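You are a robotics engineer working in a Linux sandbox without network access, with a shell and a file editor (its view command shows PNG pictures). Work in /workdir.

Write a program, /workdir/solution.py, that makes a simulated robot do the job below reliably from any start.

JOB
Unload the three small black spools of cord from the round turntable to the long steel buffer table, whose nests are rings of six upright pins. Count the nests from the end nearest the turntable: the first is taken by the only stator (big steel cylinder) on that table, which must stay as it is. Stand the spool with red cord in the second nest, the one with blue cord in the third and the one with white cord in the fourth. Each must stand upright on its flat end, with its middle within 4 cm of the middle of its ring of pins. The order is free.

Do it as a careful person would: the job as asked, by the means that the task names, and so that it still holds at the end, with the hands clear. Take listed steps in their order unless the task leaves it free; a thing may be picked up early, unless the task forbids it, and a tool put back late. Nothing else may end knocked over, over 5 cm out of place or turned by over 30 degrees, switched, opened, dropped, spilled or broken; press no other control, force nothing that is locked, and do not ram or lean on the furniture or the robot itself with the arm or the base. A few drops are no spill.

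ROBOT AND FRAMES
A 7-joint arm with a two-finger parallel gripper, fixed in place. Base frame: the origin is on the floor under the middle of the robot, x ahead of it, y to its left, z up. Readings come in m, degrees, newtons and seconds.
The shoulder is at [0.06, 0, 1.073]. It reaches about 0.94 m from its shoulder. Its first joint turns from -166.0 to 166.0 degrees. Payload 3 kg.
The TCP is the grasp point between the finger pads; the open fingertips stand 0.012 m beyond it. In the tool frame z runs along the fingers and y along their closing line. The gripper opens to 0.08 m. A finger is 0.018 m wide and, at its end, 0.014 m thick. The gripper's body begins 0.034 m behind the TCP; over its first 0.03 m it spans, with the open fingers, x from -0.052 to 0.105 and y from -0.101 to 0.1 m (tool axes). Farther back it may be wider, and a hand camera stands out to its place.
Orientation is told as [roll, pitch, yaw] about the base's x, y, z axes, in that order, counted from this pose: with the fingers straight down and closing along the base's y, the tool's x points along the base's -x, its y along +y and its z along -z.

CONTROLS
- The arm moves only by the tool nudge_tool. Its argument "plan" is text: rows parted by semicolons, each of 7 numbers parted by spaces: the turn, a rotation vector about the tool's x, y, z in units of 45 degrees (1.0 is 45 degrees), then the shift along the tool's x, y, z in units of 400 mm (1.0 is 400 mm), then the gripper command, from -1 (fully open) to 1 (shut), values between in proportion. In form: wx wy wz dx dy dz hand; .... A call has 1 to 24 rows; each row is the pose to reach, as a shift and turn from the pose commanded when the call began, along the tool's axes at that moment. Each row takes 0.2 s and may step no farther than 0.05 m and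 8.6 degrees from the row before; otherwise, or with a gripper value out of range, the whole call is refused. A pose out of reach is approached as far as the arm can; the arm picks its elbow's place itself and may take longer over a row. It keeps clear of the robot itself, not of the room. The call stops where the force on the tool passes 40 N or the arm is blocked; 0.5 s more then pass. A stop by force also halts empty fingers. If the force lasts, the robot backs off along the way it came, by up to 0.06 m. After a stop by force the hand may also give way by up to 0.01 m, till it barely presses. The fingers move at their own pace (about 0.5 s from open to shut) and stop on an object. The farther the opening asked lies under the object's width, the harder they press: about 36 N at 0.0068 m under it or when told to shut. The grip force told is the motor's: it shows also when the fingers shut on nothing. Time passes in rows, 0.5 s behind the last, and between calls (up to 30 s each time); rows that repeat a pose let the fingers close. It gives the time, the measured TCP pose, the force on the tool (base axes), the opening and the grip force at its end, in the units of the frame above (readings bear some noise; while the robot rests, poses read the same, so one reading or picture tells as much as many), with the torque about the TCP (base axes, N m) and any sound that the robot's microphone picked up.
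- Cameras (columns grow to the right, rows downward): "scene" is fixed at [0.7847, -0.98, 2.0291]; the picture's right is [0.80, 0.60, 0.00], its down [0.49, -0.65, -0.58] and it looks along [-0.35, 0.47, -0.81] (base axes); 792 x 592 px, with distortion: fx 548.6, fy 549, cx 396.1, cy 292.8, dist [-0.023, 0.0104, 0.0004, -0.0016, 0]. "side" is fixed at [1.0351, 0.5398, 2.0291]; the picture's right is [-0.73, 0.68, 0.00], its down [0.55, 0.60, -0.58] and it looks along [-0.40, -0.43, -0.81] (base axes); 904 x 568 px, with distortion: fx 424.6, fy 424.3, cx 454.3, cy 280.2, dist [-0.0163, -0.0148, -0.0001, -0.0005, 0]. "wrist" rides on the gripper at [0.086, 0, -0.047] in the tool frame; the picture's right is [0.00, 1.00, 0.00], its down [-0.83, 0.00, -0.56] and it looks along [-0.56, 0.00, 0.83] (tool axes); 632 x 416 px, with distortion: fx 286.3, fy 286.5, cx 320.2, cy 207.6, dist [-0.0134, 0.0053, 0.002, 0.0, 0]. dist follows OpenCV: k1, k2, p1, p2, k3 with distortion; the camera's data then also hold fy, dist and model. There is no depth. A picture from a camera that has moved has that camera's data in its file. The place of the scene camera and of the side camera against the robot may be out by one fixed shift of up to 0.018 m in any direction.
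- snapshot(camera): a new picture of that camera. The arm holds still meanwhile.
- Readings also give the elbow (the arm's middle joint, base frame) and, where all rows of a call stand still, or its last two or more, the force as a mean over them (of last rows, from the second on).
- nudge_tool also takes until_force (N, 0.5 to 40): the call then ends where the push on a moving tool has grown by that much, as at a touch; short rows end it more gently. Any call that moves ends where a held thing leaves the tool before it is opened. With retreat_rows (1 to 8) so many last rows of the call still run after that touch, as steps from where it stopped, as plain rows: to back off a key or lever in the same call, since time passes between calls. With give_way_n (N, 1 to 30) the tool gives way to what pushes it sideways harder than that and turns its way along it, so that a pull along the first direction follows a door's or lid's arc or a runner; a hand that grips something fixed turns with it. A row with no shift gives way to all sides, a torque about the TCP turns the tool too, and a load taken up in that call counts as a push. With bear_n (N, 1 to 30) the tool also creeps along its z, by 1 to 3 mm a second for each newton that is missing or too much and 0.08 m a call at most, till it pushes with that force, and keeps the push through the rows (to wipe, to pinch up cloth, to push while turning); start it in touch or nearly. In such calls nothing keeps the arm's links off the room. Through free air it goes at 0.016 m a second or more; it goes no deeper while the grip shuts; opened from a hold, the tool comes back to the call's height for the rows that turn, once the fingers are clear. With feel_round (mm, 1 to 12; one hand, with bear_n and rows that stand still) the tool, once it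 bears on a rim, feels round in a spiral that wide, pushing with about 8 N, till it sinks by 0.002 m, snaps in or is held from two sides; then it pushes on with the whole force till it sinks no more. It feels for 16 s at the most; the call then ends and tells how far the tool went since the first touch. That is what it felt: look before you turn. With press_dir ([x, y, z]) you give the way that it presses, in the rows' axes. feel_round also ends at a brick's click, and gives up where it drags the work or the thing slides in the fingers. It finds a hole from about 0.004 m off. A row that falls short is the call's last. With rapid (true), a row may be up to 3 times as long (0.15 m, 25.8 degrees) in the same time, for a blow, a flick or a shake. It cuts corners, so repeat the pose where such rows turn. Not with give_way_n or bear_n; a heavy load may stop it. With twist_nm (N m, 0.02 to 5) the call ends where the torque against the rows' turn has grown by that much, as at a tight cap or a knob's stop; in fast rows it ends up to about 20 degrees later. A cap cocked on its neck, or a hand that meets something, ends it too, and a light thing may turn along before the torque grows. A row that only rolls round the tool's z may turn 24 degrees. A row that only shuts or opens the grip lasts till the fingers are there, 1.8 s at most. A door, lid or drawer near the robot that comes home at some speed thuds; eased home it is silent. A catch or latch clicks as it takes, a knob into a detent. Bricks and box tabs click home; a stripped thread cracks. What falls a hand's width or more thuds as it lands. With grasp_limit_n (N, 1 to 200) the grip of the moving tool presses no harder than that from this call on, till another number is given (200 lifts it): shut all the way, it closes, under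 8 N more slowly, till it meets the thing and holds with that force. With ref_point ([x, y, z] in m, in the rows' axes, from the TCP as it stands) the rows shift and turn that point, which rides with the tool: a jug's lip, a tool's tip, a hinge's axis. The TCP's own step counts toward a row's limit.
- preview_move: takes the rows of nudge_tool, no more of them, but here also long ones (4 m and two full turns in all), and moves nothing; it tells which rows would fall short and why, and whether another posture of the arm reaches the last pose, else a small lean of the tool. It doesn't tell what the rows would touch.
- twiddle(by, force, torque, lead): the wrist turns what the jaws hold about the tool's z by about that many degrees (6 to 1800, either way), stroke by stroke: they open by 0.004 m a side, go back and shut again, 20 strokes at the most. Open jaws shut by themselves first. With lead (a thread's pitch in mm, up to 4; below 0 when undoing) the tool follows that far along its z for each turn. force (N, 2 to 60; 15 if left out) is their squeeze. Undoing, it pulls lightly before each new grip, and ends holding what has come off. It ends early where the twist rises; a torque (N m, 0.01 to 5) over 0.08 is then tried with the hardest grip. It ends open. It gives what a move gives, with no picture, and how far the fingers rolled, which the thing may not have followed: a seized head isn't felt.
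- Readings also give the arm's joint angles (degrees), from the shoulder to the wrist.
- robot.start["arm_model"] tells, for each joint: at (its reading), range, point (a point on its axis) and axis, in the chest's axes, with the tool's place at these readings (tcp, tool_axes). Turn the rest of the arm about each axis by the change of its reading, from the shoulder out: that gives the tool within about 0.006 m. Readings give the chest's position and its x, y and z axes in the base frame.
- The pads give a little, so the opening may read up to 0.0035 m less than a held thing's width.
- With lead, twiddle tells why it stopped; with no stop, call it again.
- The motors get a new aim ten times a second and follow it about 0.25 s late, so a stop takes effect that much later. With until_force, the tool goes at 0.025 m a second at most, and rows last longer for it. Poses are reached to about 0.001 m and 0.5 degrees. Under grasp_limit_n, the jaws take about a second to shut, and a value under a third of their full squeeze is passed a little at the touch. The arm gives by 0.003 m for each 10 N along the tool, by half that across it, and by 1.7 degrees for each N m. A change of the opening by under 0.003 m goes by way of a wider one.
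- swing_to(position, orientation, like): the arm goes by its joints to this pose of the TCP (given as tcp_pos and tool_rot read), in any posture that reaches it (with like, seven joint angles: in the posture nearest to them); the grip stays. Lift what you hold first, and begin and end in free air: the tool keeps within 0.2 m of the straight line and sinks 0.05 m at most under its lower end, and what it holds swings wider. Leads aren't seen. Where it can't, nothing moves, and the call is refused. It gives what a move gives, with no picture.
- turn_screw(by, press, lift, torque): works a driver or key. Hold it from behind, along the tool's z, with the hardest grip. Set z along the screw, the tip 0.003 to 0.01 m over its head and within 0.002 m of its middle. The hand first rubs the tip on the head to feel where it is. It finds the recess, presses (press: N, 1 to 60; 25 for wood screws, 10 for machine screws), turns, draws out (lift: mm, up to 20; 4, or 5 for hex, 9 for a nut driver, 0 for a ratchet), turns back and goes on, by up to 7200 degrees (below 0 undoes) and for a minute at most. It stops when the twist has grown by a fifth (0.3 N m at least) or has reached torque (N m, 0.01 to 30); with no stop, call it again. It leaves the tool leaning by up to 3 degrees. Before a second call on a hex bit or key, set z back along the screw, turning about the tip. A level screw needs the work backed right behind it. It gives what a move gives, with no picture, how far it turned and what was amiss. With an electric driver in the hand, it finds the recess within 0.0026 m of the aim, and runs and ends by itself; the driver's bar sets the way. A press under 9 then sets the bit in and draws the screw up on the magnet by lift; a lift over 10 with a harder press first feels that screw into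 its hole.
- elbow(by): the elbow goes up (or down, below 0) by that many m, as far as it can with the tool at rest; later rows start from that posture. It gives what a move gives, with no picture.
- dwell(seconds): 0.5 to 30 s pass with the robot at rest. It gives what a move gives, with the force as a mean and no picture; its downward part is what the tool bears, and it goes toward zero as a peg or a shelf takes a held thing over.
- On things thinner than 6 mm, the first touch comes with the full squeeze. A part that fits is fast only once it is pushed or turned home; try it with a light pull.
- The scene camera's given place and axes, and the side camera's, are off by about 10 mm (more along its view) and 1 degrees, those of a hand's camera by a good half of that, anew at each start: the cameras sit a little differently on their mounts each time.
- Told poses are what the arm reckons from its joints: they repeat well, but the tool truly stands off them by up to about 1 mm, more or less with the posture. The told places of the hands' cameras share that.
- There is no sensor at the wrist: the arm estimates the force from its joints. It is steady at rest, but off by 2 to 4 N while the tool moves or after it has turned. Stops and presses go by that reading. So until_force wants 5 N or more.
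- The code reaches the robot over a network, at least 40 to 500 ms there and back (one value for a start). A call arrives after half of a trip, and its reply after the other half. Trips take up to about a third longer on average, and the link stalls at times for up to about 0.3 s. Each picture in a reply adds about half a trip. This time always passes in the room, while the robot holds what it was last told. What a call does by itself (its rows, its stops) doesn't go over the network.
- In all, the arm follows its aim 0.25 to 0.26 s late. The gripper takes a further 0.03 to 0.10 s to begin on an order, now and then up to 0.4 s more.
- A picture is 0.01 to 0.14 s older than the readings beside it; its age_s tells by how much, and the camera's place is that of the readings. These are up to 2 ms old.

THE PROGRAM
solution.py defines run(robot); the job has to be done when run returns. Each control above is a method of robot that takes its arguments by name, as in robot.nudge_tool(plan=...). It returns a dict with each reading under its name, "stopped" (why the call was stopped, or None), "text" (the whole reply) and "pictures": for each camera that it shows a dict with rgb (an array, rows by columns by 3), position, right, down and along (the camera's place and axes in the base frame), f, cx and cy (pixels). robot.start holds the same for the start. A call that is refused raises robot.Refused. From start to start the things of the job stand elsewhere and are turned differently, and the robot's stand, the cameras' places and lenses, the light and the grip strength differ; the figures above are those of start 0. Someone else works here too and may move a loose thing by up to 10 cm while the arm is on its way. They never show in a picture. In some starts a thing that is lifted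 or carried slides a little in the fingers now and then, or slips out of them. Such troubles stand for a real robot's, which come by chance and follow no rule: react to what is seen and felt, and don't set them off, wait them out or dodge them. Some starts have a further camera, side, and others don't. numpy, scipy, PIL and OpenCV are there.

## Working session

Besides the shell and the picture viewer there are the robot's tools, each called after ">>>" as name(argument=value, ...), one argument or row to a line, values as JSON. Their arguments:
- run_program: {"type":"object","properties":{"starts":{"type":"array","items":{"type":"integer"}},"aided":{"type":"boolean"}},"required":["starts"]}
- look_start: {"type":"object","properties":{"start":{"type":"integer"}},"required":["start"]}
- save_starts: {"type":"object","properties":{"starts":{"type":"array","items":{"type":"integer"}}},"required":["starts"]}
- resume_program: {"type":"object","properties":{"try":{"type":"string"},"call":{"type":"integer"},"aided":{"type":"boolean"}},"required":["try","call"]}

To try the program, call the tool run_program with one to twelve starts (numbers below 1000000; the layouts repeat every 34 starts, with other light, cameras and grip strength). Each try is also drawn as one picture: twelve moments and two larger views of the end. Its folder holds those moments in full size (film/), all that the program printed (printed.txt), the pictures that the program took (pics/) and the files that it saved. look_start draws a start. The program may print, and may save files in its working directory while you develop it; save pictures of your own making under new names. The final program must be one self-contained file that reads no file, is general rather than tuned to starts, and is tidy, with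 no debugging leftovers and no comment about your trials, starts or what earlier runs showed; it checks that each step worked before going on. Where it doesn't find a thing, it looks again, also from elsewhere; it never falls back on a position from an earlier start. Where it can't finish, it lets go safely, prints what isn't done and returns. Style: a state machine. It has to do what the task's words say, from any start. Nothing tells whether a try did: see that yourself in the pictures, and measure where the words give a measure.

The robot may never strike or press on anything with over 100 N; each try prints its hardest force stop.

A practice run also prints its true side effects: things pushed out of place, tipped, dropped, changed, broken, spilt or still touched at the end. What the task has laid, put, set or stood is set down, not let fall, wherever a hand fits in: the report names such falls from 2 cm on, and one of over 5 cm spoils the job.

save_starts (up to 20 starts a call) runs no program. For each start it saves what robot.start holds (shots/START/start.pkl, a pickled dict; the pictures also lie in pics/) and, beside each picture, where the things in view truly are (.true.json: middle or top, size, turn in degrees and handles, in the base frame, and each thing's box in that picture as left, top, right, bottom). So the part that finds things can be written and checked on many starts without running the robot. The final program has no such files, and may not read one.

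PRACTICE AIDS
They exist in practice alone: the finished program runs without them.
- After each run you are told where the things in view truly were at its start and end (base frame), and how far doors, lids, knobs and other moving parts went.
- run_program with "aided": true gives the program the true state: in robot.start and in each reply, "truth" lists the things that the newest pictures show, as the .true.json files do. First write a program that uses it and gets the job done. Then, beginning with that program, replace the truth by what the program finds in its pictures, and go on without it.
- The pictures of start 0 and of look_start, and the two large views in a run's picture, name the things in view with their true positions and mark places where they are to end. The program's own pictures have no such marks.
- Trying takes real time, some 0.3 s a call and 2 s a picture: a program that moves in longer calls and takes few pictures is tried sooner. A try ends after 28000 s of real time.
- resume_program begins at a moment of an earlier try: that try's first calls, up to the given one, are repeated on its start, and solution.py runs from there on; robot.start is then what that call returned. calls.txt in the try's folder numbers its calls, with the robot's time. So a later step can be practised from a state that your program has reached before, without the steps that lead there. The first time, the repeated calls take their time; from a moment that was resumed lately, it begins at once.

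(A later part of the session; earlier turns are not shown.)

```bash
cd /workdir && cat mk.sh && wc -l src/*.py && cat src/a_head.py src/b_vision.py
```

```text
cd /workdir; cat src/a_head.py src/b_vision.py src/c_motion.py src/d_job.py > lib.py
if [ "$1" = final ]; then cp lib.py solution.py; else cat lib.py src/y_debug.py > solution.py; fi
python -c "import solution"
python lint.py
   67 src/a_head.py
  373 src/b_vision.py
  323 src/c_motion.py
  272 src/d_job.py
   57 src/x_aided.py
   57 src/y_debug.py
    7 src/z_exp.py
 1156 total
"""Unload three spools of cord from the turntable into the nests of the buffer table.

The hand camera surveys the cell, a small planner picks for each spool a lean of the hand that
is in reach and clear of the stators and pins, and a state machine (class Job) does the work.
Lengths are in metres and angles in degrees, in the base frame unless said otherwise.
"""
from collections import Counter, namedtuple
from itertools import combinations, product

import cv2
import numpy as np
from scipy import ndimage, optimize, signal
from scipy.spatial.transform import Rotation

NEST_OF = {"red": 2, "blue": 3, "white": 4}

# Dimensions of the equipment.
SPOOL_RADIUS, SPOOL_HEIGHT, CORD_RADIUS = 0.035, 0.078, 0.0295
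FLANGE, FLANGE_ROOT = 0.003, 0.0073  # a flange's thickness at its rim and at the cord
TURNTABLE_Z, TURNTABLE_RADIUS, COLUMN_RADIUS = 0.80, 0.514, 0.045
STATION_CIRCLE, STATION_PLATE = 0.295, 0.014  # the three stator stations of the turntable
PLATE_CORNER, POST_RING, POST_HEIGHT = 0.2, 0.112, 0.16  # a station's square plate and its six posts
STATOR_RADIUS, STATOR_CORE, STATOR_WINDING, STATOR_HEIGHT = 0.103, 0.168, 0.21, 0.304
TABLE_Z, NEST_PITCH, PIN_HEIGHT = 1.00, 0.305, 0.062
# The upright posts round a nest's middle: along the table towards its first nest, and to the left.
PINS = np.array([[0.103, 0.059], [0.005, 0.119], [-0.072, 0.094], [-0.114, 0.032],
                 [-0.087, -0.078], [0.021, -0.117], [0.108, -0.047]])

UP = np.array([0.0, 0.0, 1.0])
SHOULDER = np.array([0.06, 0.0])
PAD_MIDDLE, FINGER_ROOM = 0.004, 0.0318  # beyond the TCP; free between the fingers behind it
WIDE_OPEN, MOST_ROWS = 0.08, 24
TOUCH_FORCE, FREEING_FORCE = 6, 25
TRAVEL_Z = TABLE_Z + STATOR_HEIGHT + SPOOL_HEIGHT + 0.04
TRAVEL_REACH = 0.46
LEANS = (0, 10, -10, 20, -20, -30, -35, -40, -45, 30, 40, -55)
FIRM_LEAN = 10  # up to this lean, a spool that slides in the fingers stays hanging by its flange
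CENTRED_LEAN = 35  # up to this lean, the pads reach the spool's axis
LIFT = 0.035  # a spool rises and sinks upright over this height
MOST_TILT = 12  # of a spool that is set down
NEST_TOLERANCE = 0.022  # leaves room for the error of the survey within the 4 cm allowed
LEAST_QUALITY, GOOD_QUALITY = 0.6, 0.8  # of a thing found in pictures


def heading(angle):
    """Level unit vector(s) at this angle from the x axis."""
    angle = np.radians(angle)
    return np.stack([np.cos(angle), np.sin(angle)], -1)


def angle_of(vector):
    return np.degrees(np.arctan2(vector[1], vector[0]))


def at_height(xy, z):
    xy = np.asarray(xy, float)[..., :2]
    return np.concatenate([xy, np.full(xy.shape[:-1] + (1,), z)], -1)


def length(vector):
    return np.linalg.norm(vector, axis=-1)


def reach_to(xy):
    return length(xy - SHOULDER)


# ---------------------------------------------------------------- the hand camera

# The camera's place, and its right, down and along as rows, in the tool frame.
Mount = namedtuple("Mount", "position axes")
NOMINAL_MOUNT = Mount(np.array([0.0857, 0.0, -0.0472]),
                      np.array([[0.0, 1.0, 0.0], [-0.827, 0.0, -0.5622], [-0.5622, 0.0, 0.827]]))
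# Where an open finger's black pad borders on its grey body: two lines, in the tool frame.
PAD_BORDER = np.array([[[0.0075, 0.0497, 0.0108], [0.0075, 0.0497, -0.0043]],
                       [[0.0075, 0.0484, -0.0047], [-0.01, 0.0486, -0.0044]]])
# An open finger with a small margin: y and z in the tool frame.
FINGER_OUTLINE = ((0.038, 0.014), (0.057, 0.014), (0.038, -0.006), (0.068, -0.018), (0.052, -0.022))


def tool_axes(readings):
    return Rotation.from_euler("xyz", readings["tool_rot"], degrees=True).as_matrix() @ np.diag([-1.0, 1.0, -1.0])


class View:
    """A picture of the hand camera with the tool pose that it was taken from."""

    def __init__(self, picture, readings, mount=NOMINAL_MOUNT):
        self.rgb = np.ascontiguousarray(picture["rgb"], np.uint8)
        self.grey = cv2.cvtColor(self.rgb, cv2.COLOR_RGB2GRAY)
        self.shade = np.log(cv2.GaussianBlur(self.rgb.max(2).astype(np.float32), (0, 0), 0.8) + 12)
        self.lens = np.array([[picture["f"], 0, picture["cx"]],
                              [0, picture.get("fy", picture["f"]), picture["cy"]], [0, 0, 1.0]])
        self.distortion = np.array(picture.get("dist", [0.0] * 5), float)
        self.tcp, self.tool = np.array(readings["tcp_pos"]), tool_axes(readings)
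        self.mount = mount

    @property
    def position(self):
        return self.tcp + self.tool @ self.mount.position

    @property
    def axes(self):
        return self.mount.axes @ self.tool.T

    def pixels(self, local):
        """Pixels of points given in the camera's own axes; far outside for those out of its field."""
        depth = np.maximum(local[..., 2], 1e-3)
        x, y = local[..., 0] / depth, local[..., 1] / depth
        k1, k2, p1, p2, k3 = self.distortion
        r2 = x * x + y * y
        radial = 1 + r2 * (k1 + r2 * (k2 + r2 * k3))
        bent = np.stack([x * radial + 2 * p1 * x * y + p2 * (r2 + 2 * x * x),
                         y * radial + 2 * p2 * x * y + p1 * (r2 + 2 * y * y)], -1)
        return np.where(r2[..., None] < 3, bent * self.lens.diagonal()[:2] + self.lens[:2, 2], -1e3)

    def unhidden(self):
        """Mask of the pixels that the open fingers leave free."""
        mask = np.full(self.grey.shape, 255, np.uint8)
        for side in (-1, 1):
            corners = [(x, side * y, z) for x in (-0.011, 0.011) for y, z in FINGER_OUTLINE]
            outline = self.pixels((corners - self.mount.position) @ self.mount.axes.T)
            cv2.fillConvexPoly(mask, cv2.convexHull(outline[outline[:, 1] > 0].astype(np.int32)), 0)
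        return mask

    def masked(self, image):
        return np.where(self.unhidden(), image, np.nan)

    def project(self, points):
        return self.pixels((points - self.position) @ self.axes.T)

    def sample(self, points, image=None):
        """The picture's shade (or this image of it) at points in space; NaN where they aren't seen."""
        return look_up(self.masked(self.shade if image is None else image), self.project(points))

    def features(self):
        """Unit rays (camera axes) and descriptors of the picture's distinct spots."""
        spots, descriptors = cv2.SIFT_create(1200, contrastThreshold=0.012).detectAndCompute(self.grey, self.unhidden())
        flat = cv2.undistortPoints(np.array([[spot.pt] for spot in spots]), self.lens, self.distortion)
        rays = at_height(flat[:, 0], 1.0)
        return rays / length(rays)[:, None], descriptors


def look_up(image, pixels):
    return ndimage.map_coordinates(image, [pixels[..., 1], pixels[..., 0]], order=1, cval=np.nan)


def camera_place(views, axes):
    """The camera's place on the hand that explains where the finger pads show in these views."""
    shade = np.median([view.shade for view in views], 0)
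    shares = np.linspace(0.08, 0.92, 8)[:, None, None]
    border = (PAD_BORDER[:, 0] * shares + PAD_BORDER[:, 1] * (1 - shares)).reshape(-1, 3)
    border = np.vstack([border, border * [1, -1, 1]])
    outward = np.sign(border) * [0, 1, 0]

    def contrast(places, width):
        body, pad = (look_up(shade, views[0].pixels((border + side * width * outward - places[..., None, :]) @ axes.T))
                     for side in (1, -1))
        return np.tanh(np.nan_to_num(body - pad)).mean(-1)

    steps = np.arange(-0.018, 0.0181, 0.0015)
    places = NOMINAL_MOUNT.position + np.stack(np.meshgrid(steps, steps, steps), -1).reshape(-1, 3)
    place = places[contrast(places, 0.0015).argmax()]
    for width in (0.0008, 0.0003):
        place = climb(lambda trial: contrast(trial, width), place, [0.001] * 3)
    return place


def calibrate(views):
    """Find how the camera sits on the hand, from the fingers and from spots seen in several views."""
    features = [view.features() for view in views]
    matches = [(i, j, features[i][0][best.queryIdx], features[j][0][best.trainIdx])
               for i, j in combinations(range(len(views)), 2)
               for best, second in cv2.BFMatcher().knnMatch(features[i][1], features[j][1], k=2)
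               if best.distance < 0.75 * second.distance]
    first, other, first_rays, other_rays = map(np.array, zip(*matches))
    tools, tcps = np.array([view.tool for view in views]), np.array([view.tcp for view in views])
    places = tcps + tools @ camera_place(views, NOMINAL_MOUNT.axes)

    def turned(turn):
        return Rotation.from_rotvec(turn, degrees=True).apply(NOMINAL_MOUNT.axes)

    def ray_gaps(turn):
        a, b = (np.einsum("nij,nj->ni", tools[index], rays @ turned(turn))
                for index, rays in ((first, first_rays), (other, other_rays)))
        across_a, across_b = (np.cross(places[other] - places[first], rays) for rays in (a, b))
        return views[0].lens[0, 0] * (across_a * b).sum(1) / (np.hypot(length(across_a), length(across_b)) + 1e-6)

    turn = np.zeros(3)
    likely = abs(ray_gaps(turn)) < 12
    for scale in (2.0, 0.6):
        turn = optimize.least_squares(lambda trial: np.r_[ray_gaps(trial)[likely], np.tile(0.2 * trial, 25)],
                                      turn, loss="cauchy", f_scale=scale).x
    return Mount(camera_place(views, turned(turn)), turned(turn))


def climb(score, guess, steps):
    """The nearby maximum of a function of a few numbers."""
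    simplex = np.vstack([np.zeros(len(steps)), np.eye(len(steps))])
    found = optimize.minimize(lambda x: -score(guess + x * steps), simplex[0], method="Nelder-Mead",
                              options={"initial_simplex": simplex, "xatol": 0.02})
    return guess + found.x * steps


# ---------------------------------------------------------------- finding things

class Grid:
    """A square of level points round a middle, for maps seen from above."""

    def __init__(self, middle, half_width, cell):
        steps = np.arange(-half_width, half_width, cell)
        self.xy = np.stack(np.meshgrid(middle[0] + steps, middle[1] + steps), -1)
        self.cell = cell

    def read(self, values, xy):
        return np.nan_to_num(look_up(values, (xy - self.xy[0, 0]) / self.cell))

    def peaks(self, values, apart, count):
        """The places and values of the highest local maxima."""
        rows, columns = np.nonzero(values == ndimage.maximum_filter(values, int(apart / self.cell)))
        order = np.argsort(-values[rows, columns])[:count]
        return [(self.xy[rows[k], columns[k]], values[rows[k], columns[k]]) for k in order]

    def circles(self, view, z, radius):
        """For each point, which share of a level circle round it shows as an edge in the view."""
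        down, right = np.gradient(view.sample(at_height(self.xy, z)))
        slope = np.nan_to_num(right + 1j * down)
        edges = slope ** 2 / (abs(slope) ** 2 + 0.02 ** 2)
        steps = np.arange(-int(radius / self.cell) - 3, int(radius / self.cell) + 4)
        offset = steps + 1j * steps[:, None]
        ring = np.exp(-0.5 * (abs(offset) - radius / self.cell) ** 2)
        return signal.fftconvolve(edges, ring * np.exp(-2j * np.angle(offset)) / ring.sum(), "same").real


Turntable = namedtuple("Turntable", "middle stators quality")
Table = namedtuple("Table", "first_nest direction stator quality")
Spool = namedtuple("Spool", "xy floor colour quality")
Area = namedtuple("Area", "middle radius floor")


def stator_map(views, grid, floor):
    """How much each point looks like the axis of a stator, by the rims of its core and winding."""
    rims = ((STATOR_CORE, STATOR_RADIUS), (STATOR_WINDING - 0.012, 0.098), (STATOR_CORE, 0.07), (0.035, STATOR_RADIUS))
    return np.mean([sum(grid.circles(view, floor + z, radius) for view in views) for z, radius in rims], 0)


def find_turntable(views):
    """The turntable's middle, by its rim, and the three stators round it; None if it doesn't show."""
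    grid = Grid(SHOULDER, 1.9, 0.008)
    middle, quality = grid.peaks(sum(grid.circles(view, TURNTABLE_Z, TURNTABLE_RADIUS) for view in views), 0.2, 1)[0]
    if quality < LEAST_QUALITY:
        return None
    grid = Grid(middle, 0.56, 0.003)
    rim = sum(grid.circles(view, TURNTABLE_Z, TURNTABLE_RADIUS) for view in views)
    middle = grid.peaks(rim * (length(grid.xy - middle) < 0.03), 0.1, 1)[0][0]
    stations = middle + STATION_CIRCLE * heading(np.arange(0, 120, 0.5)[:, None] + [0, 120, 240])
    scores = grid.read(stator_map(views, grid, TURNTABLE_Z + STATION_PLATE), stations).sum(1)
    return Turntable(middle, stations[scores.argmax()], quality)


def pin_map(view, grid):
    """How much each point looks like the foot of a pin: a dark base and shaft, a bright collar between."""
    darkness = cv2.morphologyEx(view.shade, cv2.MORPH_BLACKHAT, cv2.getStructuringElement(cv2.MORPH_ELLIPSE, (15, 15)))
    glint = cv2.morphologyEx(view.shade, cv2.MORPH_TOPHAT, cv2.getStructuringElement(cv2.MORPH_ELLIPSE, (5, 5)))
    parts = ((0.004, darkness), (0.02, cv2.dilate(glint, np.ones((5, 5)))), (0.044, darkness))
    signs = [np.tanh(np.nan_to_num(view.sample(at_height(grid.xy, TABLE_Z + z), image)) / 0.15) for z, image in parts]
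    found = np.cbrt(np.prod(signs, 0))
    return ndimage.gaussian_filter(found, 0.004 / grid.cell) - ndimage.gaussian_filter(found, 0.02 / grid.cell)


def nest_middle(first_nest, direction, number):
    return first_nest - (number - 1) * NEST_PITCH * heading(direction)


def pins_of(first_nest, direction, numbers):
    ring = PINS @ heading([direction, direction + 90])
    return np.concatenate([nest_middle(first_nest, direction, number)[..., None, :] + ring for number in numbers], -2)


def find_table(views, turntable):
    """The stator on the buffer table and the row of rings of pins that leads on from it, away from the turntable."""
    grid = Grid(SHOULDER, 1.2, 0.004)
    pins = sum(pin_map(view, grid) for view in views)
    stators = stator_map(views, grid, TABLE_Z) * (length(grid.xy - turntable.middle) > TURNTABLE_RADIUS)

    def fit(first_nest, direction):
        return grid.read(pins, pins_of(first_nest, direction, NEST_OF.values())).mean(-1)

    tables = []
    for stator, _ in grid.peaks(stators, 0.2, 2):
        nests = Grid(stator, NEST_PITCH / 2, 0.006).xy
        nests = nests[length(nests - stator) < NEST_PITCH / 2]
        directions = angle_of(turntable.middle - stator) + np.arange(-90, 90, 0.75)
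        scores = np.array([fit(nests, direction) for direction in directions])
        i, j = np.unravel_index(scores.argmax(), scores.shape)
        best = climb(lambda x: fit(x[:2], x[2]), np.r_[nests[j], directions[i]], [0.003, 0.003, 0.3])
        tables.append(Table(best[:2], best[2], stator, fit(best[:2], best[2])))
    least = max(LEAST_QUALITY, *(0.8 * table.quality for table in tables))
    return next((table for table in tables if table.quality > least), None)


def spool_edges(camera):
    """The black borders of a spool that face a camera: its top flange and the foot of its cord.

    Gives points on them and for each the way from black to bright, all in the spool's own frame.
    """
    outward = at_height(heading(np.arange(0, 360, 6)), 0.0)
    beside, above = outward @ camera - SPOOL_RADIUS, camera[2] - SPOOL_HEIGHT + FLANGE
    top = (SPOOL_RADIUS - 0.0005) * outward + (SPOOL_HEIGHT - FLANGE / 2) * UP
    top[beside > 0, 2] -= FLANGE / 2
    underside = beside > max(1.2 * above, 0)
    top[underside] = CORD_RADIUS * outward[underside] + (SPOOL_HEIGHT - FLANGE_ROOT) * UP
    shown, front = (beside > 0) | (above > 0), outward[beside > max(0.2 * above, 0)]
    return np.vstack([top[shown], CORD_RADIUS * front + FLANGE_ROOT * UP]), np.vstack([outward[shown], -front])


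def fit_edges(view, shade, placement, guess):
    """Adjust a few lengths, which placement turns into a spool's foot and axes, to the picture.

    Gives the lengths and, as the quality, the share of the spool's borders that show.
    """
    def project(points, lengths):
        foot, axes = placement(lengths)
        return view.project(foot + points @ axes.T)

    offsets = np.arange(-20, 21) / 20
    for play in (0.005, 0.005, 0.0025, 0.0025, 0.001):
        foot, axes = placement(guess)
        camera = (view.position - foot) @ axes
        scale = view.lens[0, 0] / length(camera - SPOOL_HEIGHT * UP)
        span, slack = 2 + play * scale, 0.5 + 0.0009 * scale
        points, to_bright = spool_edges(camera)
        pixels = project(points, guess)
        normals = (project(points + 1e-4 * np.cross(UP, to_bright), guess) - pixels) @ [[0, 1], [-1, 0]]
        normals *= np.sign(((project(points + 1e-4 * to_bright, guess) - pixels) * normals).sum(1))[:, None]
        normals /= length(normals)[:, None] + 1e-9
        shades = look_up(shade, pixels[:, None] + normals[:, None] * span * offsets[:, None])
        seen = np.isfinite(shades).all(1)
        if seen.sum() < 16:
            return guess, 0.0
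        slopes = ndimage.gaussian_filter1d(shades[seen], max(10 / span, 1), order=1) * 20 / span
        slopes = np.maximum(slopes, -0.4 * slopes)
        edge, clear = span * offsets[slopes.argmax(1)], np.minimum(slopes.max(1) / 0.03, 1)
        rates = np.stack([((project(points, guess + 1e-4 * way) - pixels) * normals).sum(1)[seen] / 1e-4
                          for way in np.eye(len(guess))], 1)
        change = optimize.least_squares(lambda x: np.r_[clear * (rates @ x - edge), 100 * x], 0 * guess,
                                        loss="cauchy", f_scale=slack / 2, x_scale=0.001).x
        guess = guess + change
    return guess, (clear * (abs(rates @ change - edge) < slack)).mean()


def fit_spool(view, xy, floor):
    """The standing spool near xy that fits the picture best."""
    xy, quality = fit_edges(view, view.masked(view.shade), lambda trial: (at_height(trial, floor), np.eye(3)), xy)
    return Spool(xy, floor, None, quality)


def held_tilt(view, foot, lean):
    """By how much a spool, gripped upright at this lean with its foot so far from the TCP, has tilted since.

    As it slides down onto its flange, a spool can swing into line with the fingers.
    """
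    def placement(lengths):
        axes = Rotation.from_rotvec(lengths[3] / SPOOL_HEIGHT * view.tool[:, 1]).as_matrix()
        return view.tcp + axes @ lengths[:3], axes

    fits = [fit_edges(view, view.shade, placement, np.r_[foot - slide * UP, tilt * SPOOL_HEIGHT])
            for tilt in np.radians(np.linspace(0, -lean, 1 + round(abs(lean) / 7))) for slide in (0, 0.006, 0.012)]
    lengths, quality = max(fits, key=lambda fit: fit[1] - 0.2 * abs(fit[0][3]) / SPOOL_HEIGHT)
    return np.clip(np.degrees(lengths[3] / SPOOL_HEIGHT), *sorted((0, -lean))) if quality > GOOD_QUALITY else 0.0


def offset_in_fingers(view, spool):
    """How far a standing spool is from midway between the open fingers; 0 if that doesn't show clearly."""
    across = view.tool[:2, 1]
    along = np.array([-across[1], across[0]])
    fits = [fit_spool(view, spool.xy + a * across + b * along, spool.floor)
            for a, b in product((-0.01, -0.005, 0, 0.005, 0.01), (-0.008, 0, 0.008))]
    best = max(fits, key=lambda fit: fit.quality - 15 * abs((fit.xy - view.tcp[:2]) @ across))
    return (best.xy - view.tcp[:2]) @ across if best.quality > GOOD_QUALITY else 0.0


def top_shade(view, spool):
    """The shade of a spool's top if that is smooth and dark, else None."""
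    disc = (heading(np.arange(0, 360, 12))[:, None] * [[0.008], [0.016], [0.025]]).reshape(-1, 2)
    top = view.sample(at_height(spool.xy + disc, spool.floor + SPOOL_HEIGHT))
    top, disc = top[np.isfinite(top)], at_height(disc[np.isfinite(top)], 1.0)
    if len(top) < 30 or np.median(top) > np.percentile(view.shade, 70):
        return None
    roughness = np.std(top - disc @ np.linalg.lstsq(disc, top, rcond=None)[0])
    return np.median(top) if roughness < 0.15 else None


def cord_colour(view, xy, floor, black):
    """The colour of the cord on a standing spool whose top has this shade; None if it can't be told."""
    away = view.position - at_height(xy, floor + SPOOL_HEIGHT)
    if length(away[:2]) - SPOOL_RADIUS < 0.25 * away[2]:
        return None
    side = xy + CORD_RADIUS * heading(angle_of(away) + np.linspace(-35, 35, 9))
    points = np.concatenate([at_height(side, floor + z) for z in np.linspace(0.015, 0.042, 8)])
    colours = np.stack([view.sample(points, view.rgb[..., k]) for k in range(3)], -1)
    colours = colours[np.isfinite(colours[:, 0])]
    if len(colours) < 20:
        return None
    cast = np.median(view.rgb.reshape(-1, 3), 0) + 1
    red, green, blue = np.log(colours * cast.mean() / cast + 12).T
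    shares = {"red": red - np.maximum(green, blue) > 0.35, "blue": (blue - red > 0.45) & (blue - green > 0.2),
              "white": (abs(red - blue) < 0.25) & (green - black > 0.4)}
    return next((name for name, share in shares.items() if share.mean() > 0.6), None)


def spool_fits(view, area):
    """Spools fitted at the area's middle and wherever a rim of their size shows in it, best first."""
    middle, radius, floor = area
    grid = Grid(middle, radius + 0.05, 0.002)
    rims = grid.circles(view, floor + SPOOL_HEIGHT - FLANGE / 2, SPOOL_RADIUS) * (length(grid.xy - middle) < radius)
    seeds = [middle] + [xy for xy, share in grid.peaks(rims, 0.03, 16) if share > 0.08]
    return sorted((fit_spool(view, xy, floor) for xy in seeds), key=lambda fit: -fit.quality)


def find_again(view, spool, within):
    """The spool as the view shows it, if it stands within this distance of its supposed place; else None."""
    seen = spool_fits(view, Area(spool.xy, within, spool.floor))[0]._replace(colour=spool.colour)
    top_edge_on = view.position[2] < spool.floor + SPOOL_HEIGHT + 0.02
    least = 0.8 * LEAST_QUALITY if top_edge_on or top_shade(view, seen) else GOOD_QUALITY
    return seen if seen.quality > least and length(seen.xy - spool.xy) < within else None


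def find_spools(view, area):
    """The spools that the view shows standing in the area, with their cord in sight."""
    spools = []
    for spool in spool_fits(view, area):
        black = top_shade(view, spool) if spool.quality > LEAST_QUALITY else None
        colour = black and cord_colour(view, spool.xy, spool.floor, black)
        if colour:
            spools.append(spool._replace(colour=colour))
    return spools
```

```bash
cd /workdir && cat src/c_motion.py
```

```text
# ---------------------------------------------------------------- poses and planning

class Pose(namedtuple("Pose", "position yaw lean")):
    """A tool pose with a level closing line.

    yaw is the way the hand camera faces; a positive lean swings the fingers that way.
    """

    @classmethod
    def polar(cls, bearing, reach, z, twist=0.0, lean=0.0):
        return cls(at_height(SHOULDER + reach * heading(bearing), z), bearing + twist, lean)

    def as_polar(self):
        out = self.position[:2] - SHOULDER
        bearing = angle_of(out)
        twist = (self.yaw - bearing + 135) % 360 - 135  # the range of the last joint
        return np.array([bearing, length(out), self.position[2], twist, self.lean])

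    @property
    def axes(self):
        (cy, sy), (cl, sl) = heading(self.yaw), heading(self.lean)
        return np.array([[-cy * cl, -sy, cy * sl], [-sy * cl, cy, sy * sl], [-sl, 0.0, -cl]])

    def shifted(self, shift):
        return self._replace(position=self.position + shift)

    def raised(self, height):
        return self.shifted(height * UP)

    def backed(self, distance):
        return self.shifted(-distance * self.axes[:, 2])

    def drawn_in(self):
        """The same hand attitude, near the robot and high up."""
        bearing, reach, _, twist, lean = self.as_polar()
        return Pose.polar(bearing, min(reach, TRAVEL_REACH), TRAVEL_Z, twist, lean)

    def towards(self, other, share):
        """A pose on the way to another: straight when near, else round the shoulder."""
        pose = Pose.polar(*(self.as_polar() * (1 - share) + other.as_polar() * share))
        if length(other.position - self.position) < 0.2:
            pose = pose._replace(position=self.position * (1 - share) + other.position * share)
        return pose


class Planner:
    """Judges tool poses by the arm's reach and by its room among upright cylinders."""

    # Balls (x, y, z, radius; tool frame) that cover fingers, body, camera and wrist.
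    HAND = np.array([(0, y, 0.002, 0.011) for y in (-0.046, 0.046)]
                    + [(0, y, -0.02, 0.014) for y in (-0.054, 0.054)]
                    + [(0, y, z, 0.03) for y in (-0.075, -0.04, 0, 0.04, 0.075) for z in (-0.06, -0.085)]
                    + [(0, y, -0.05, 0.02) for y in (-0.085, 0.085)]
                    + [(0, 0, z, 0.052) for z in (-0.13, -0.18, -0.24)]
                    + [(0, 0.085, -0.12, 0.02), (0, -0.06, -0.125, 0.035), (-0.033, 0, -0.06, 0.025),
                       (0.093, 0, -0.058, 0.028), (0.06, 0, -0.085, 0.018)])
    AMPLE_ROOM, AMPLE_REACH, AMPLE_ANGLE = 0.045, 0.025, 15.0

    def __init__(self, start):
        model = start["arm_model"]
        chest, turn = np.array(start["chest position"]), np.array(start["chest axes"])
        self.rest = np.radians(model["at"])
        self.limits = np.radians(model["range"])
        self.points = chest + np.array(model["point"]) @ turn
        self.directions = np.array(model["axis"]) @ turn
        self.tcp = chest + np.array(model["tcp"]) @ turn
        self.tool = Rotation.from_matrix((np.array(model["tool_axes"]) @ turn).T)
        self.span = length(self.points[3] - self.points[1]) + length(self.points[5] - self.points[3])

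    def forward(self, joints):
        """Joint points, joint axes, TCP and tool rotation for rows of joint angles (radians)."""
        turn, shift = Rotation.identity(len(joints)), np.zeros((len(joints), 3))
        points, axes = [], []
        for point, axis, change in zip(self.points, self.directions, (joints - self.rest).T):
            points.append(turn.apply(point) + shift)
            axes.append(turn.apply(axis))
            turn = turn * Rotation.from_rotvec(np.outer(change, axis))
            shift = points[-1] - turn.apply(point)
        return np.stack(points, 1), np.stack(axes, 1), turn.apply(self.tcp) + shift, turn * self.tool

    def postures(self, poses):
        """Elbow-up joint angles for the poses, and by how much each pose is missed."""
        goal = np.array([pose.position for pose in poses])
        goal_turn = Rotation.from_matrix([pose.axes for pose in poses])
        polar = np.array([pose.as_polar() for pose in poses])
        joints = np.tile(np.radians([0.0, 15, 0, 100, 0, 65, 0]), (len(poses), 1))
        joints[:, 0], joints[:, 6] = np.radians(polar[:, 0]), -np.radians(polar[:, 3])
        for _ in range(25):
            points, axes, tcp, turn = self.forward(joints)
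            error = np.hstack([goal - tcp, 0.3 * (goal_turn * turn.inv()).as_rotvec()])
            rates = np.concatenate([np.cross(axes, tcp[:, None] - points), 0.3 * axes], 2)
            rates[:, 2] = 0
            normal = rates @ rates.transpose(0, 2, 1) + 2e-4 * np.eye(7)
            joints += np.clip(np.linalg.solve(normal, rates @ error[..., None])[..., 0], -0.3, 0.3)
        return joints, length(error)

    def margins(self, poses, obstacles):
        """For each pose: room to the obstacles (x, y, radius, top), spare reach, spare joint angle."""
        joints, missed = self.postures(poses)
        points, axes, _, _ = self.forward(joints)
        elbow, wrist = points[:, 3], points[:, 5]
        arm = [wrist + side * 0.07 * axes[:, 5] for side in (-1, 0, 1)]
        arm += [wrist + share * (elbow - wrist) for share in (0.25, 0.5, 0.75, 1.0)]
        hand = np.array([pose.position + self.HAND[:, :3] @ pose.axes.T for pose in poses])
        balls = np.concatenate([hand, np.stack(arm, 1)], 1)[:, :, None]
        radii = np.r_[self.HAND[:, 3], [0.06] * 3, [0.1] * 4][:, None]
        obstacles = np.array(obstacles)
        beside = np.maximum(length(balls[..., :2] - obstacles[:, :2]) - obstacles[:, 2], 0)
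        above = np.maximum(balls[..., 2] - obstacles[:, 3], 0)
        room = (np.hypot(beside, above) - radii).min((1, 2))
        reach = np.where(missed < 0.001, self.span - length(wrist - points[:, 1]), -missed)
        angle = np.minimum(joints - self.limits[:, 0], self.limits[:, 1] - joints).min(1)
        return room, reach, np.degrees(angle)

    def costs(self, paths, obstacles):
        """How tight each of these equally long lists of poses is; infinite where it can't be done."""
        margins = self.margins([pose for path in paths for pose in path], obstacles)
        room, reach, angle = (margin.reshape(len(paths), -1).min(1) for margin in margins)
        cost = (4 * np.maximum(1 - room / self.AMPLE_ROOM, 0) ** 2
                + 3 * np.maximum(1 - reach / self.AMPLE_REACH, 0) ** 2
                + np.maximum(1 - angle / self.AMPLE_ANGLE, 0) ** 2)
        return np.where((room > 0) & (reach > 0) & (angle > 2), cost, np.inf)


def equipment(turntable, table):
    """Upright cylinders (x, y, radius, top) round the turntable and all that stands up from it and the table."""
    cylinders = [(*turntable.middle, TURNTABLE_RADIUS, TURNTABLE_Z), (*turntable.middle, COLUMN_RADIUS, 1.6)]
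    for xy in turntable.stators:
        posts = xy + POST_RING * heading(angle_of(xy - turntable.middle) + np.arange(0, 360, 60))
        cylinders += [(*post, 0.014, TURNTABLE_Z + POST_HEIGHT) for post in posts]
        cylinders += [(*xy, PLATE_CORNER, TURNTABLE_Z + STATION_PLATE + 0.002),
                      (*xy, STATOR_RADIUS + 0.007, TURNTABLE_Z + STATOR_HEIGHT + 0.006)]
    pins = pins_of(table.first_nest, table.direction, range(1, 6))
    cylinders += [(*pin, 0.016, TABLE_Z + PIN_HEIGHT) for pin in pins]
    return cylinders + [(*table.stator, STATOR_RADIUS + 0.017, TABLE_Z + STATOR_HEIGHT)]


def grip_pose(spool, twist, lean):
    """The pose that grips a standing spool's cord under its top flange, as deep as the gripper's body lets it.

    The pads lie on the spool's axis, or as far short of it as it takes to get them under the flange.
    """
    cos, sin = heading(abs(lean))
    yaw, short = angle_of(spool.xy - SHOULDER) + twist, PAD_MIDDLE * sin
    depth = np.clip((FINGER_ROOM - (SPOOL_RADIUS - short) * sin) / cos, 0.016, 0.024)
    if lean:
        short = max(short, SPOOL_RADIUS - (FINGER_ROOM - depth * cos) / sin)
    xy = spool.xy - np.sign(lean) * short * heading(yaw)
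    return Pose(at_height(xy, spool.floor + SPOOL_HEIGHT - depth), yaw, lean)


def over(grip):
    """The pose from which a gripping pose is approached: above it and, if it leans, well behind it."""
    slant = grip._replace(lean=np.sign(grip.lean) * max(abs(grip.lean), 25))
    return grip.shifted(-0.11 * slant.axes[:, 2]).raised(0.04)


def way_in(grip):
    """Poses along the way from the travel height down to a gripping pose."""
    near = over(grip)
    return ([near.drawn_in().towards(near, share) for share in (0, 0.4, 0.6, 0.8, 1)]
            + [near.towards(grip, 0.5), grip.raised(LIFT), grip])


def can_shift(planner, start, grip, obstacles):
    """Whether the direct way from a pose to just over a gripping pose is short, and clear for hand and spool."""
    if length(grip.position - start.position) > 0.4:
        return False
    way = [start.towards(grip.raised(LIFT), share) for share in np.linspace(0.05, 1, 20)]
    tcps, obstacles = np.array([[pose.position] for pose in way]), np.array(obstacles)
    beside = length(tcps[..., :2] - obstacles[:, :2]) - obstacles[:, 2] > SPOOL_RADIUS + 0.01
    above = tcps[..., 2] - obstacles[:, 3] > SPOOL_HEIGHT - 0.01
    return (beside | above).all() and np.isfinite(planner.costs([way], obstacles)[0])


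def best_grip(planner, spool, lean, obstacles, like=None):
    """The roomiest gripping pose of this lean, and its cost, which is infinite if it can't be used.

    Among equals it is the one that is twisted least, or most like the given pose.
    """
    straight, twists = (180, np.arange(100, 206, 5)) if lean < -5 else (0, np.arange(-90, 91, 10))
    grips = [grip_pose(spool, twist, lean) for twist in twists]
    costs = planner.costs([way_in(grip) for grip in grips], obstacles)
    costs += 0.4 * ((twists - (like.as_polar()[3] if like else straight)) / 90) ** 2
    return grips[costs.argmin()], costs.min()


Transfer = namedtuple("Transfer", "cost target pick place")


def plan_transfer(planner, source, target, obstacles):
    """The best gripping poses of equal lean for a spool at two places; the cost is infinite if there are none."""
    best = Transfer(np.inf, target, None, None)
    for lean in LEANS:
        cost = (lean / 45) ** 2 + 0.2 * (lean < 0) + 1.5 * (not -45 <= lean <= 20)
        if cost >= best.cost:
            continue
        pick, pick_cost = best_grip(planner, source, lean, obstacles)
        if cost + pick_cost >= best.cost:
            continue
        place, place_cost = best_grip(planner, target, lean, obstacles, like=pick)
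        cost += pick_cost + place_cost
        if abs(lean) > FIRM_LEAN:
            fall_cost = 0.5 if can_shift(planner, pick.raised(LIFT), place, obstacles) else 10
            cost += fall_cost * (1 + (abs(lean) > CENTRED_LEAN))
        if cost < best.cost:
            best = Transfer(cost, target, pick, place)
    return best


def viewpoint(area, aside):
    """A pose at the travel height from which the camera sees the cord of spools that stand in the area."""
    reach = reach_to(area.middle) - 0.7 * (TRAVEL_Z - area.floor)
    pose = Pose.polar(angle_of(area.middle - SHOULDER) + aside, np.clip(reach, 0.34, TRAVEL_REACH), TRAVEL_Z)
    return pose._replace(yaw=angle_of(area.middle - pose.position[:2]))


# ---------------------------------------------------------------- moving

class Trouble(Exception):
    """A step didn't work out."""


class Arm:
    """Moves the tool to poses, keeps the latest readings and remembers the way back to free air."""

    def __init__(self, robot, planner):
        self.robot, self.planner = robot, planner
        self.readings = robot.start
        self.opening = WIDE_OPEN
        self.way_out = []

    @property
    def pose(self):
        _, pitch, yaw = self.readings["tool_rot"]
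        return Pose(np.array(self.readings["tcp_pos"]), yaw, -pitch)

    @property
    def gap(self):
        return self.readings["finger_gap"]

    @property
    def holding(self):
        return self.opening == 0 and self.gap > CORD_RADIUS

    def follow(self, poses, **options):
        """One call with a row for each pose. Returns why it was stopped, or None."""
        axes, rows = tool_axes(self.readings), []
        for pose in poses:
            turn = Rotation.from_matrix(axes.T @ pose.axes).as_rotvec(degrees=True) / 45
            shift = (pose.position - self.pose.position) @ axes / 0.4
            rows.append([*turn, *shift])
        return self.nudge(rows, **options)

    def nudge(self, rows, **options):
        hand = 1 - 2 * self.opening / WIDE_OPEN
        plan = "; ".join(" ".join(f"{value:.5f}" for value in (*row, hand)) for row in rows)
        self.readings = self.robot.nudge_tool(plan=plan, **options)
        return self.readings["stopped"]

    def confirm(self, goal):
        if self.readings["stopped"] or length(self.pose.position - goal.position) > 0.008:
            raise Trouble(self.readings["stopped"] or "the arm fell short of a pose")

    def move(self, goal, step=0.04, **options):
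        """Go to a pose with a soft start and end."""
        start = self.pose
        probes = [start.towards(goal, share) for share in np.linspace(0, 1, 11)]
        count = 10 * max(max(length(b.position - a.position) / step, np.hypot(b.yaw - a.yaw, b.lean - a.lean) / 7)
                         for a, b in zip(probes, probes[1:]))
        shares = np.cumsum([0.4] + [1.0] * int(count + 0.2) + [0.4])
        poses = [start.towards(goal, share) for share in shares / shares[-1]]
        while poses:
            batch, poses = poses[:MOST_ROWS], poses[MOST_ROWS:]
            self.follow(batch, **options)
            self.confirm(batch[-1])

    def mark_way_out(self, step):
        self.way_out.append((self.pose, step))

    def enter(self, goal, step=0.04):
        """Go to a pose among the equipment, from where withdraw leads back."""
        self.mark_way_out(step)
        self.move(goal, step)

    def cross_to(self, grip):
        """Go directly to just over another gripping pose, and take that one's way out from there."""
        self.way_out = [(over(grip).drawn_in(), 0.04), (over(grip), 0.02)]
        self.move(grip.raised(LIFT), 0.025)

    def withdraw(self, keep=0):
        """Go back the way that was entered, but for its first legs, if so many are to be kept."""
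        while len(self.way_out) > keep:
            self.move(*self.way_out[-1])
            self.way_out.pop()

    def swing(self, goal):
        """Withdraw, and go round the shoulder through free air, elbow up."""
        self.withdraw()
        start = self.pose
        legs = 1 + int(abs(goal.as_polar()[0] - start.as_polar()[0]) / 85)
        for leg in range(1, legs + 1):
            pose = start.towards(goal, leg / legs)
            like = np.degrees(self.planner.postures([pose])[0][0])
            try:
                self.readings = self.robot.swing_to(
                    position=pose.position.tolist(), like=like.tolist(),
                    orientation=[0.0, float(-pose.lean), float((pose.yaw + 180) % 360 - 180)])
            except self.robot.Refused:
                self.move(pose)
            self.confirm(pose)

    def set_opening(self, opening):
        self.opening = min(opening, WIDE_OPEN)
        self.nudge([[0] * 6] * 4)

    def feel_towards(self, goal, force=TOUCH_FORCE):
        """Go slowly towards a pose. Returns whether something was touched on the way."""
        start = self.pose
        shares = np.linspace(0, 1, MOST_ROWS + 1)[1:]
        return bool(self.follow([start.towards(goal, share) for share in shares], until_force=force))
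```

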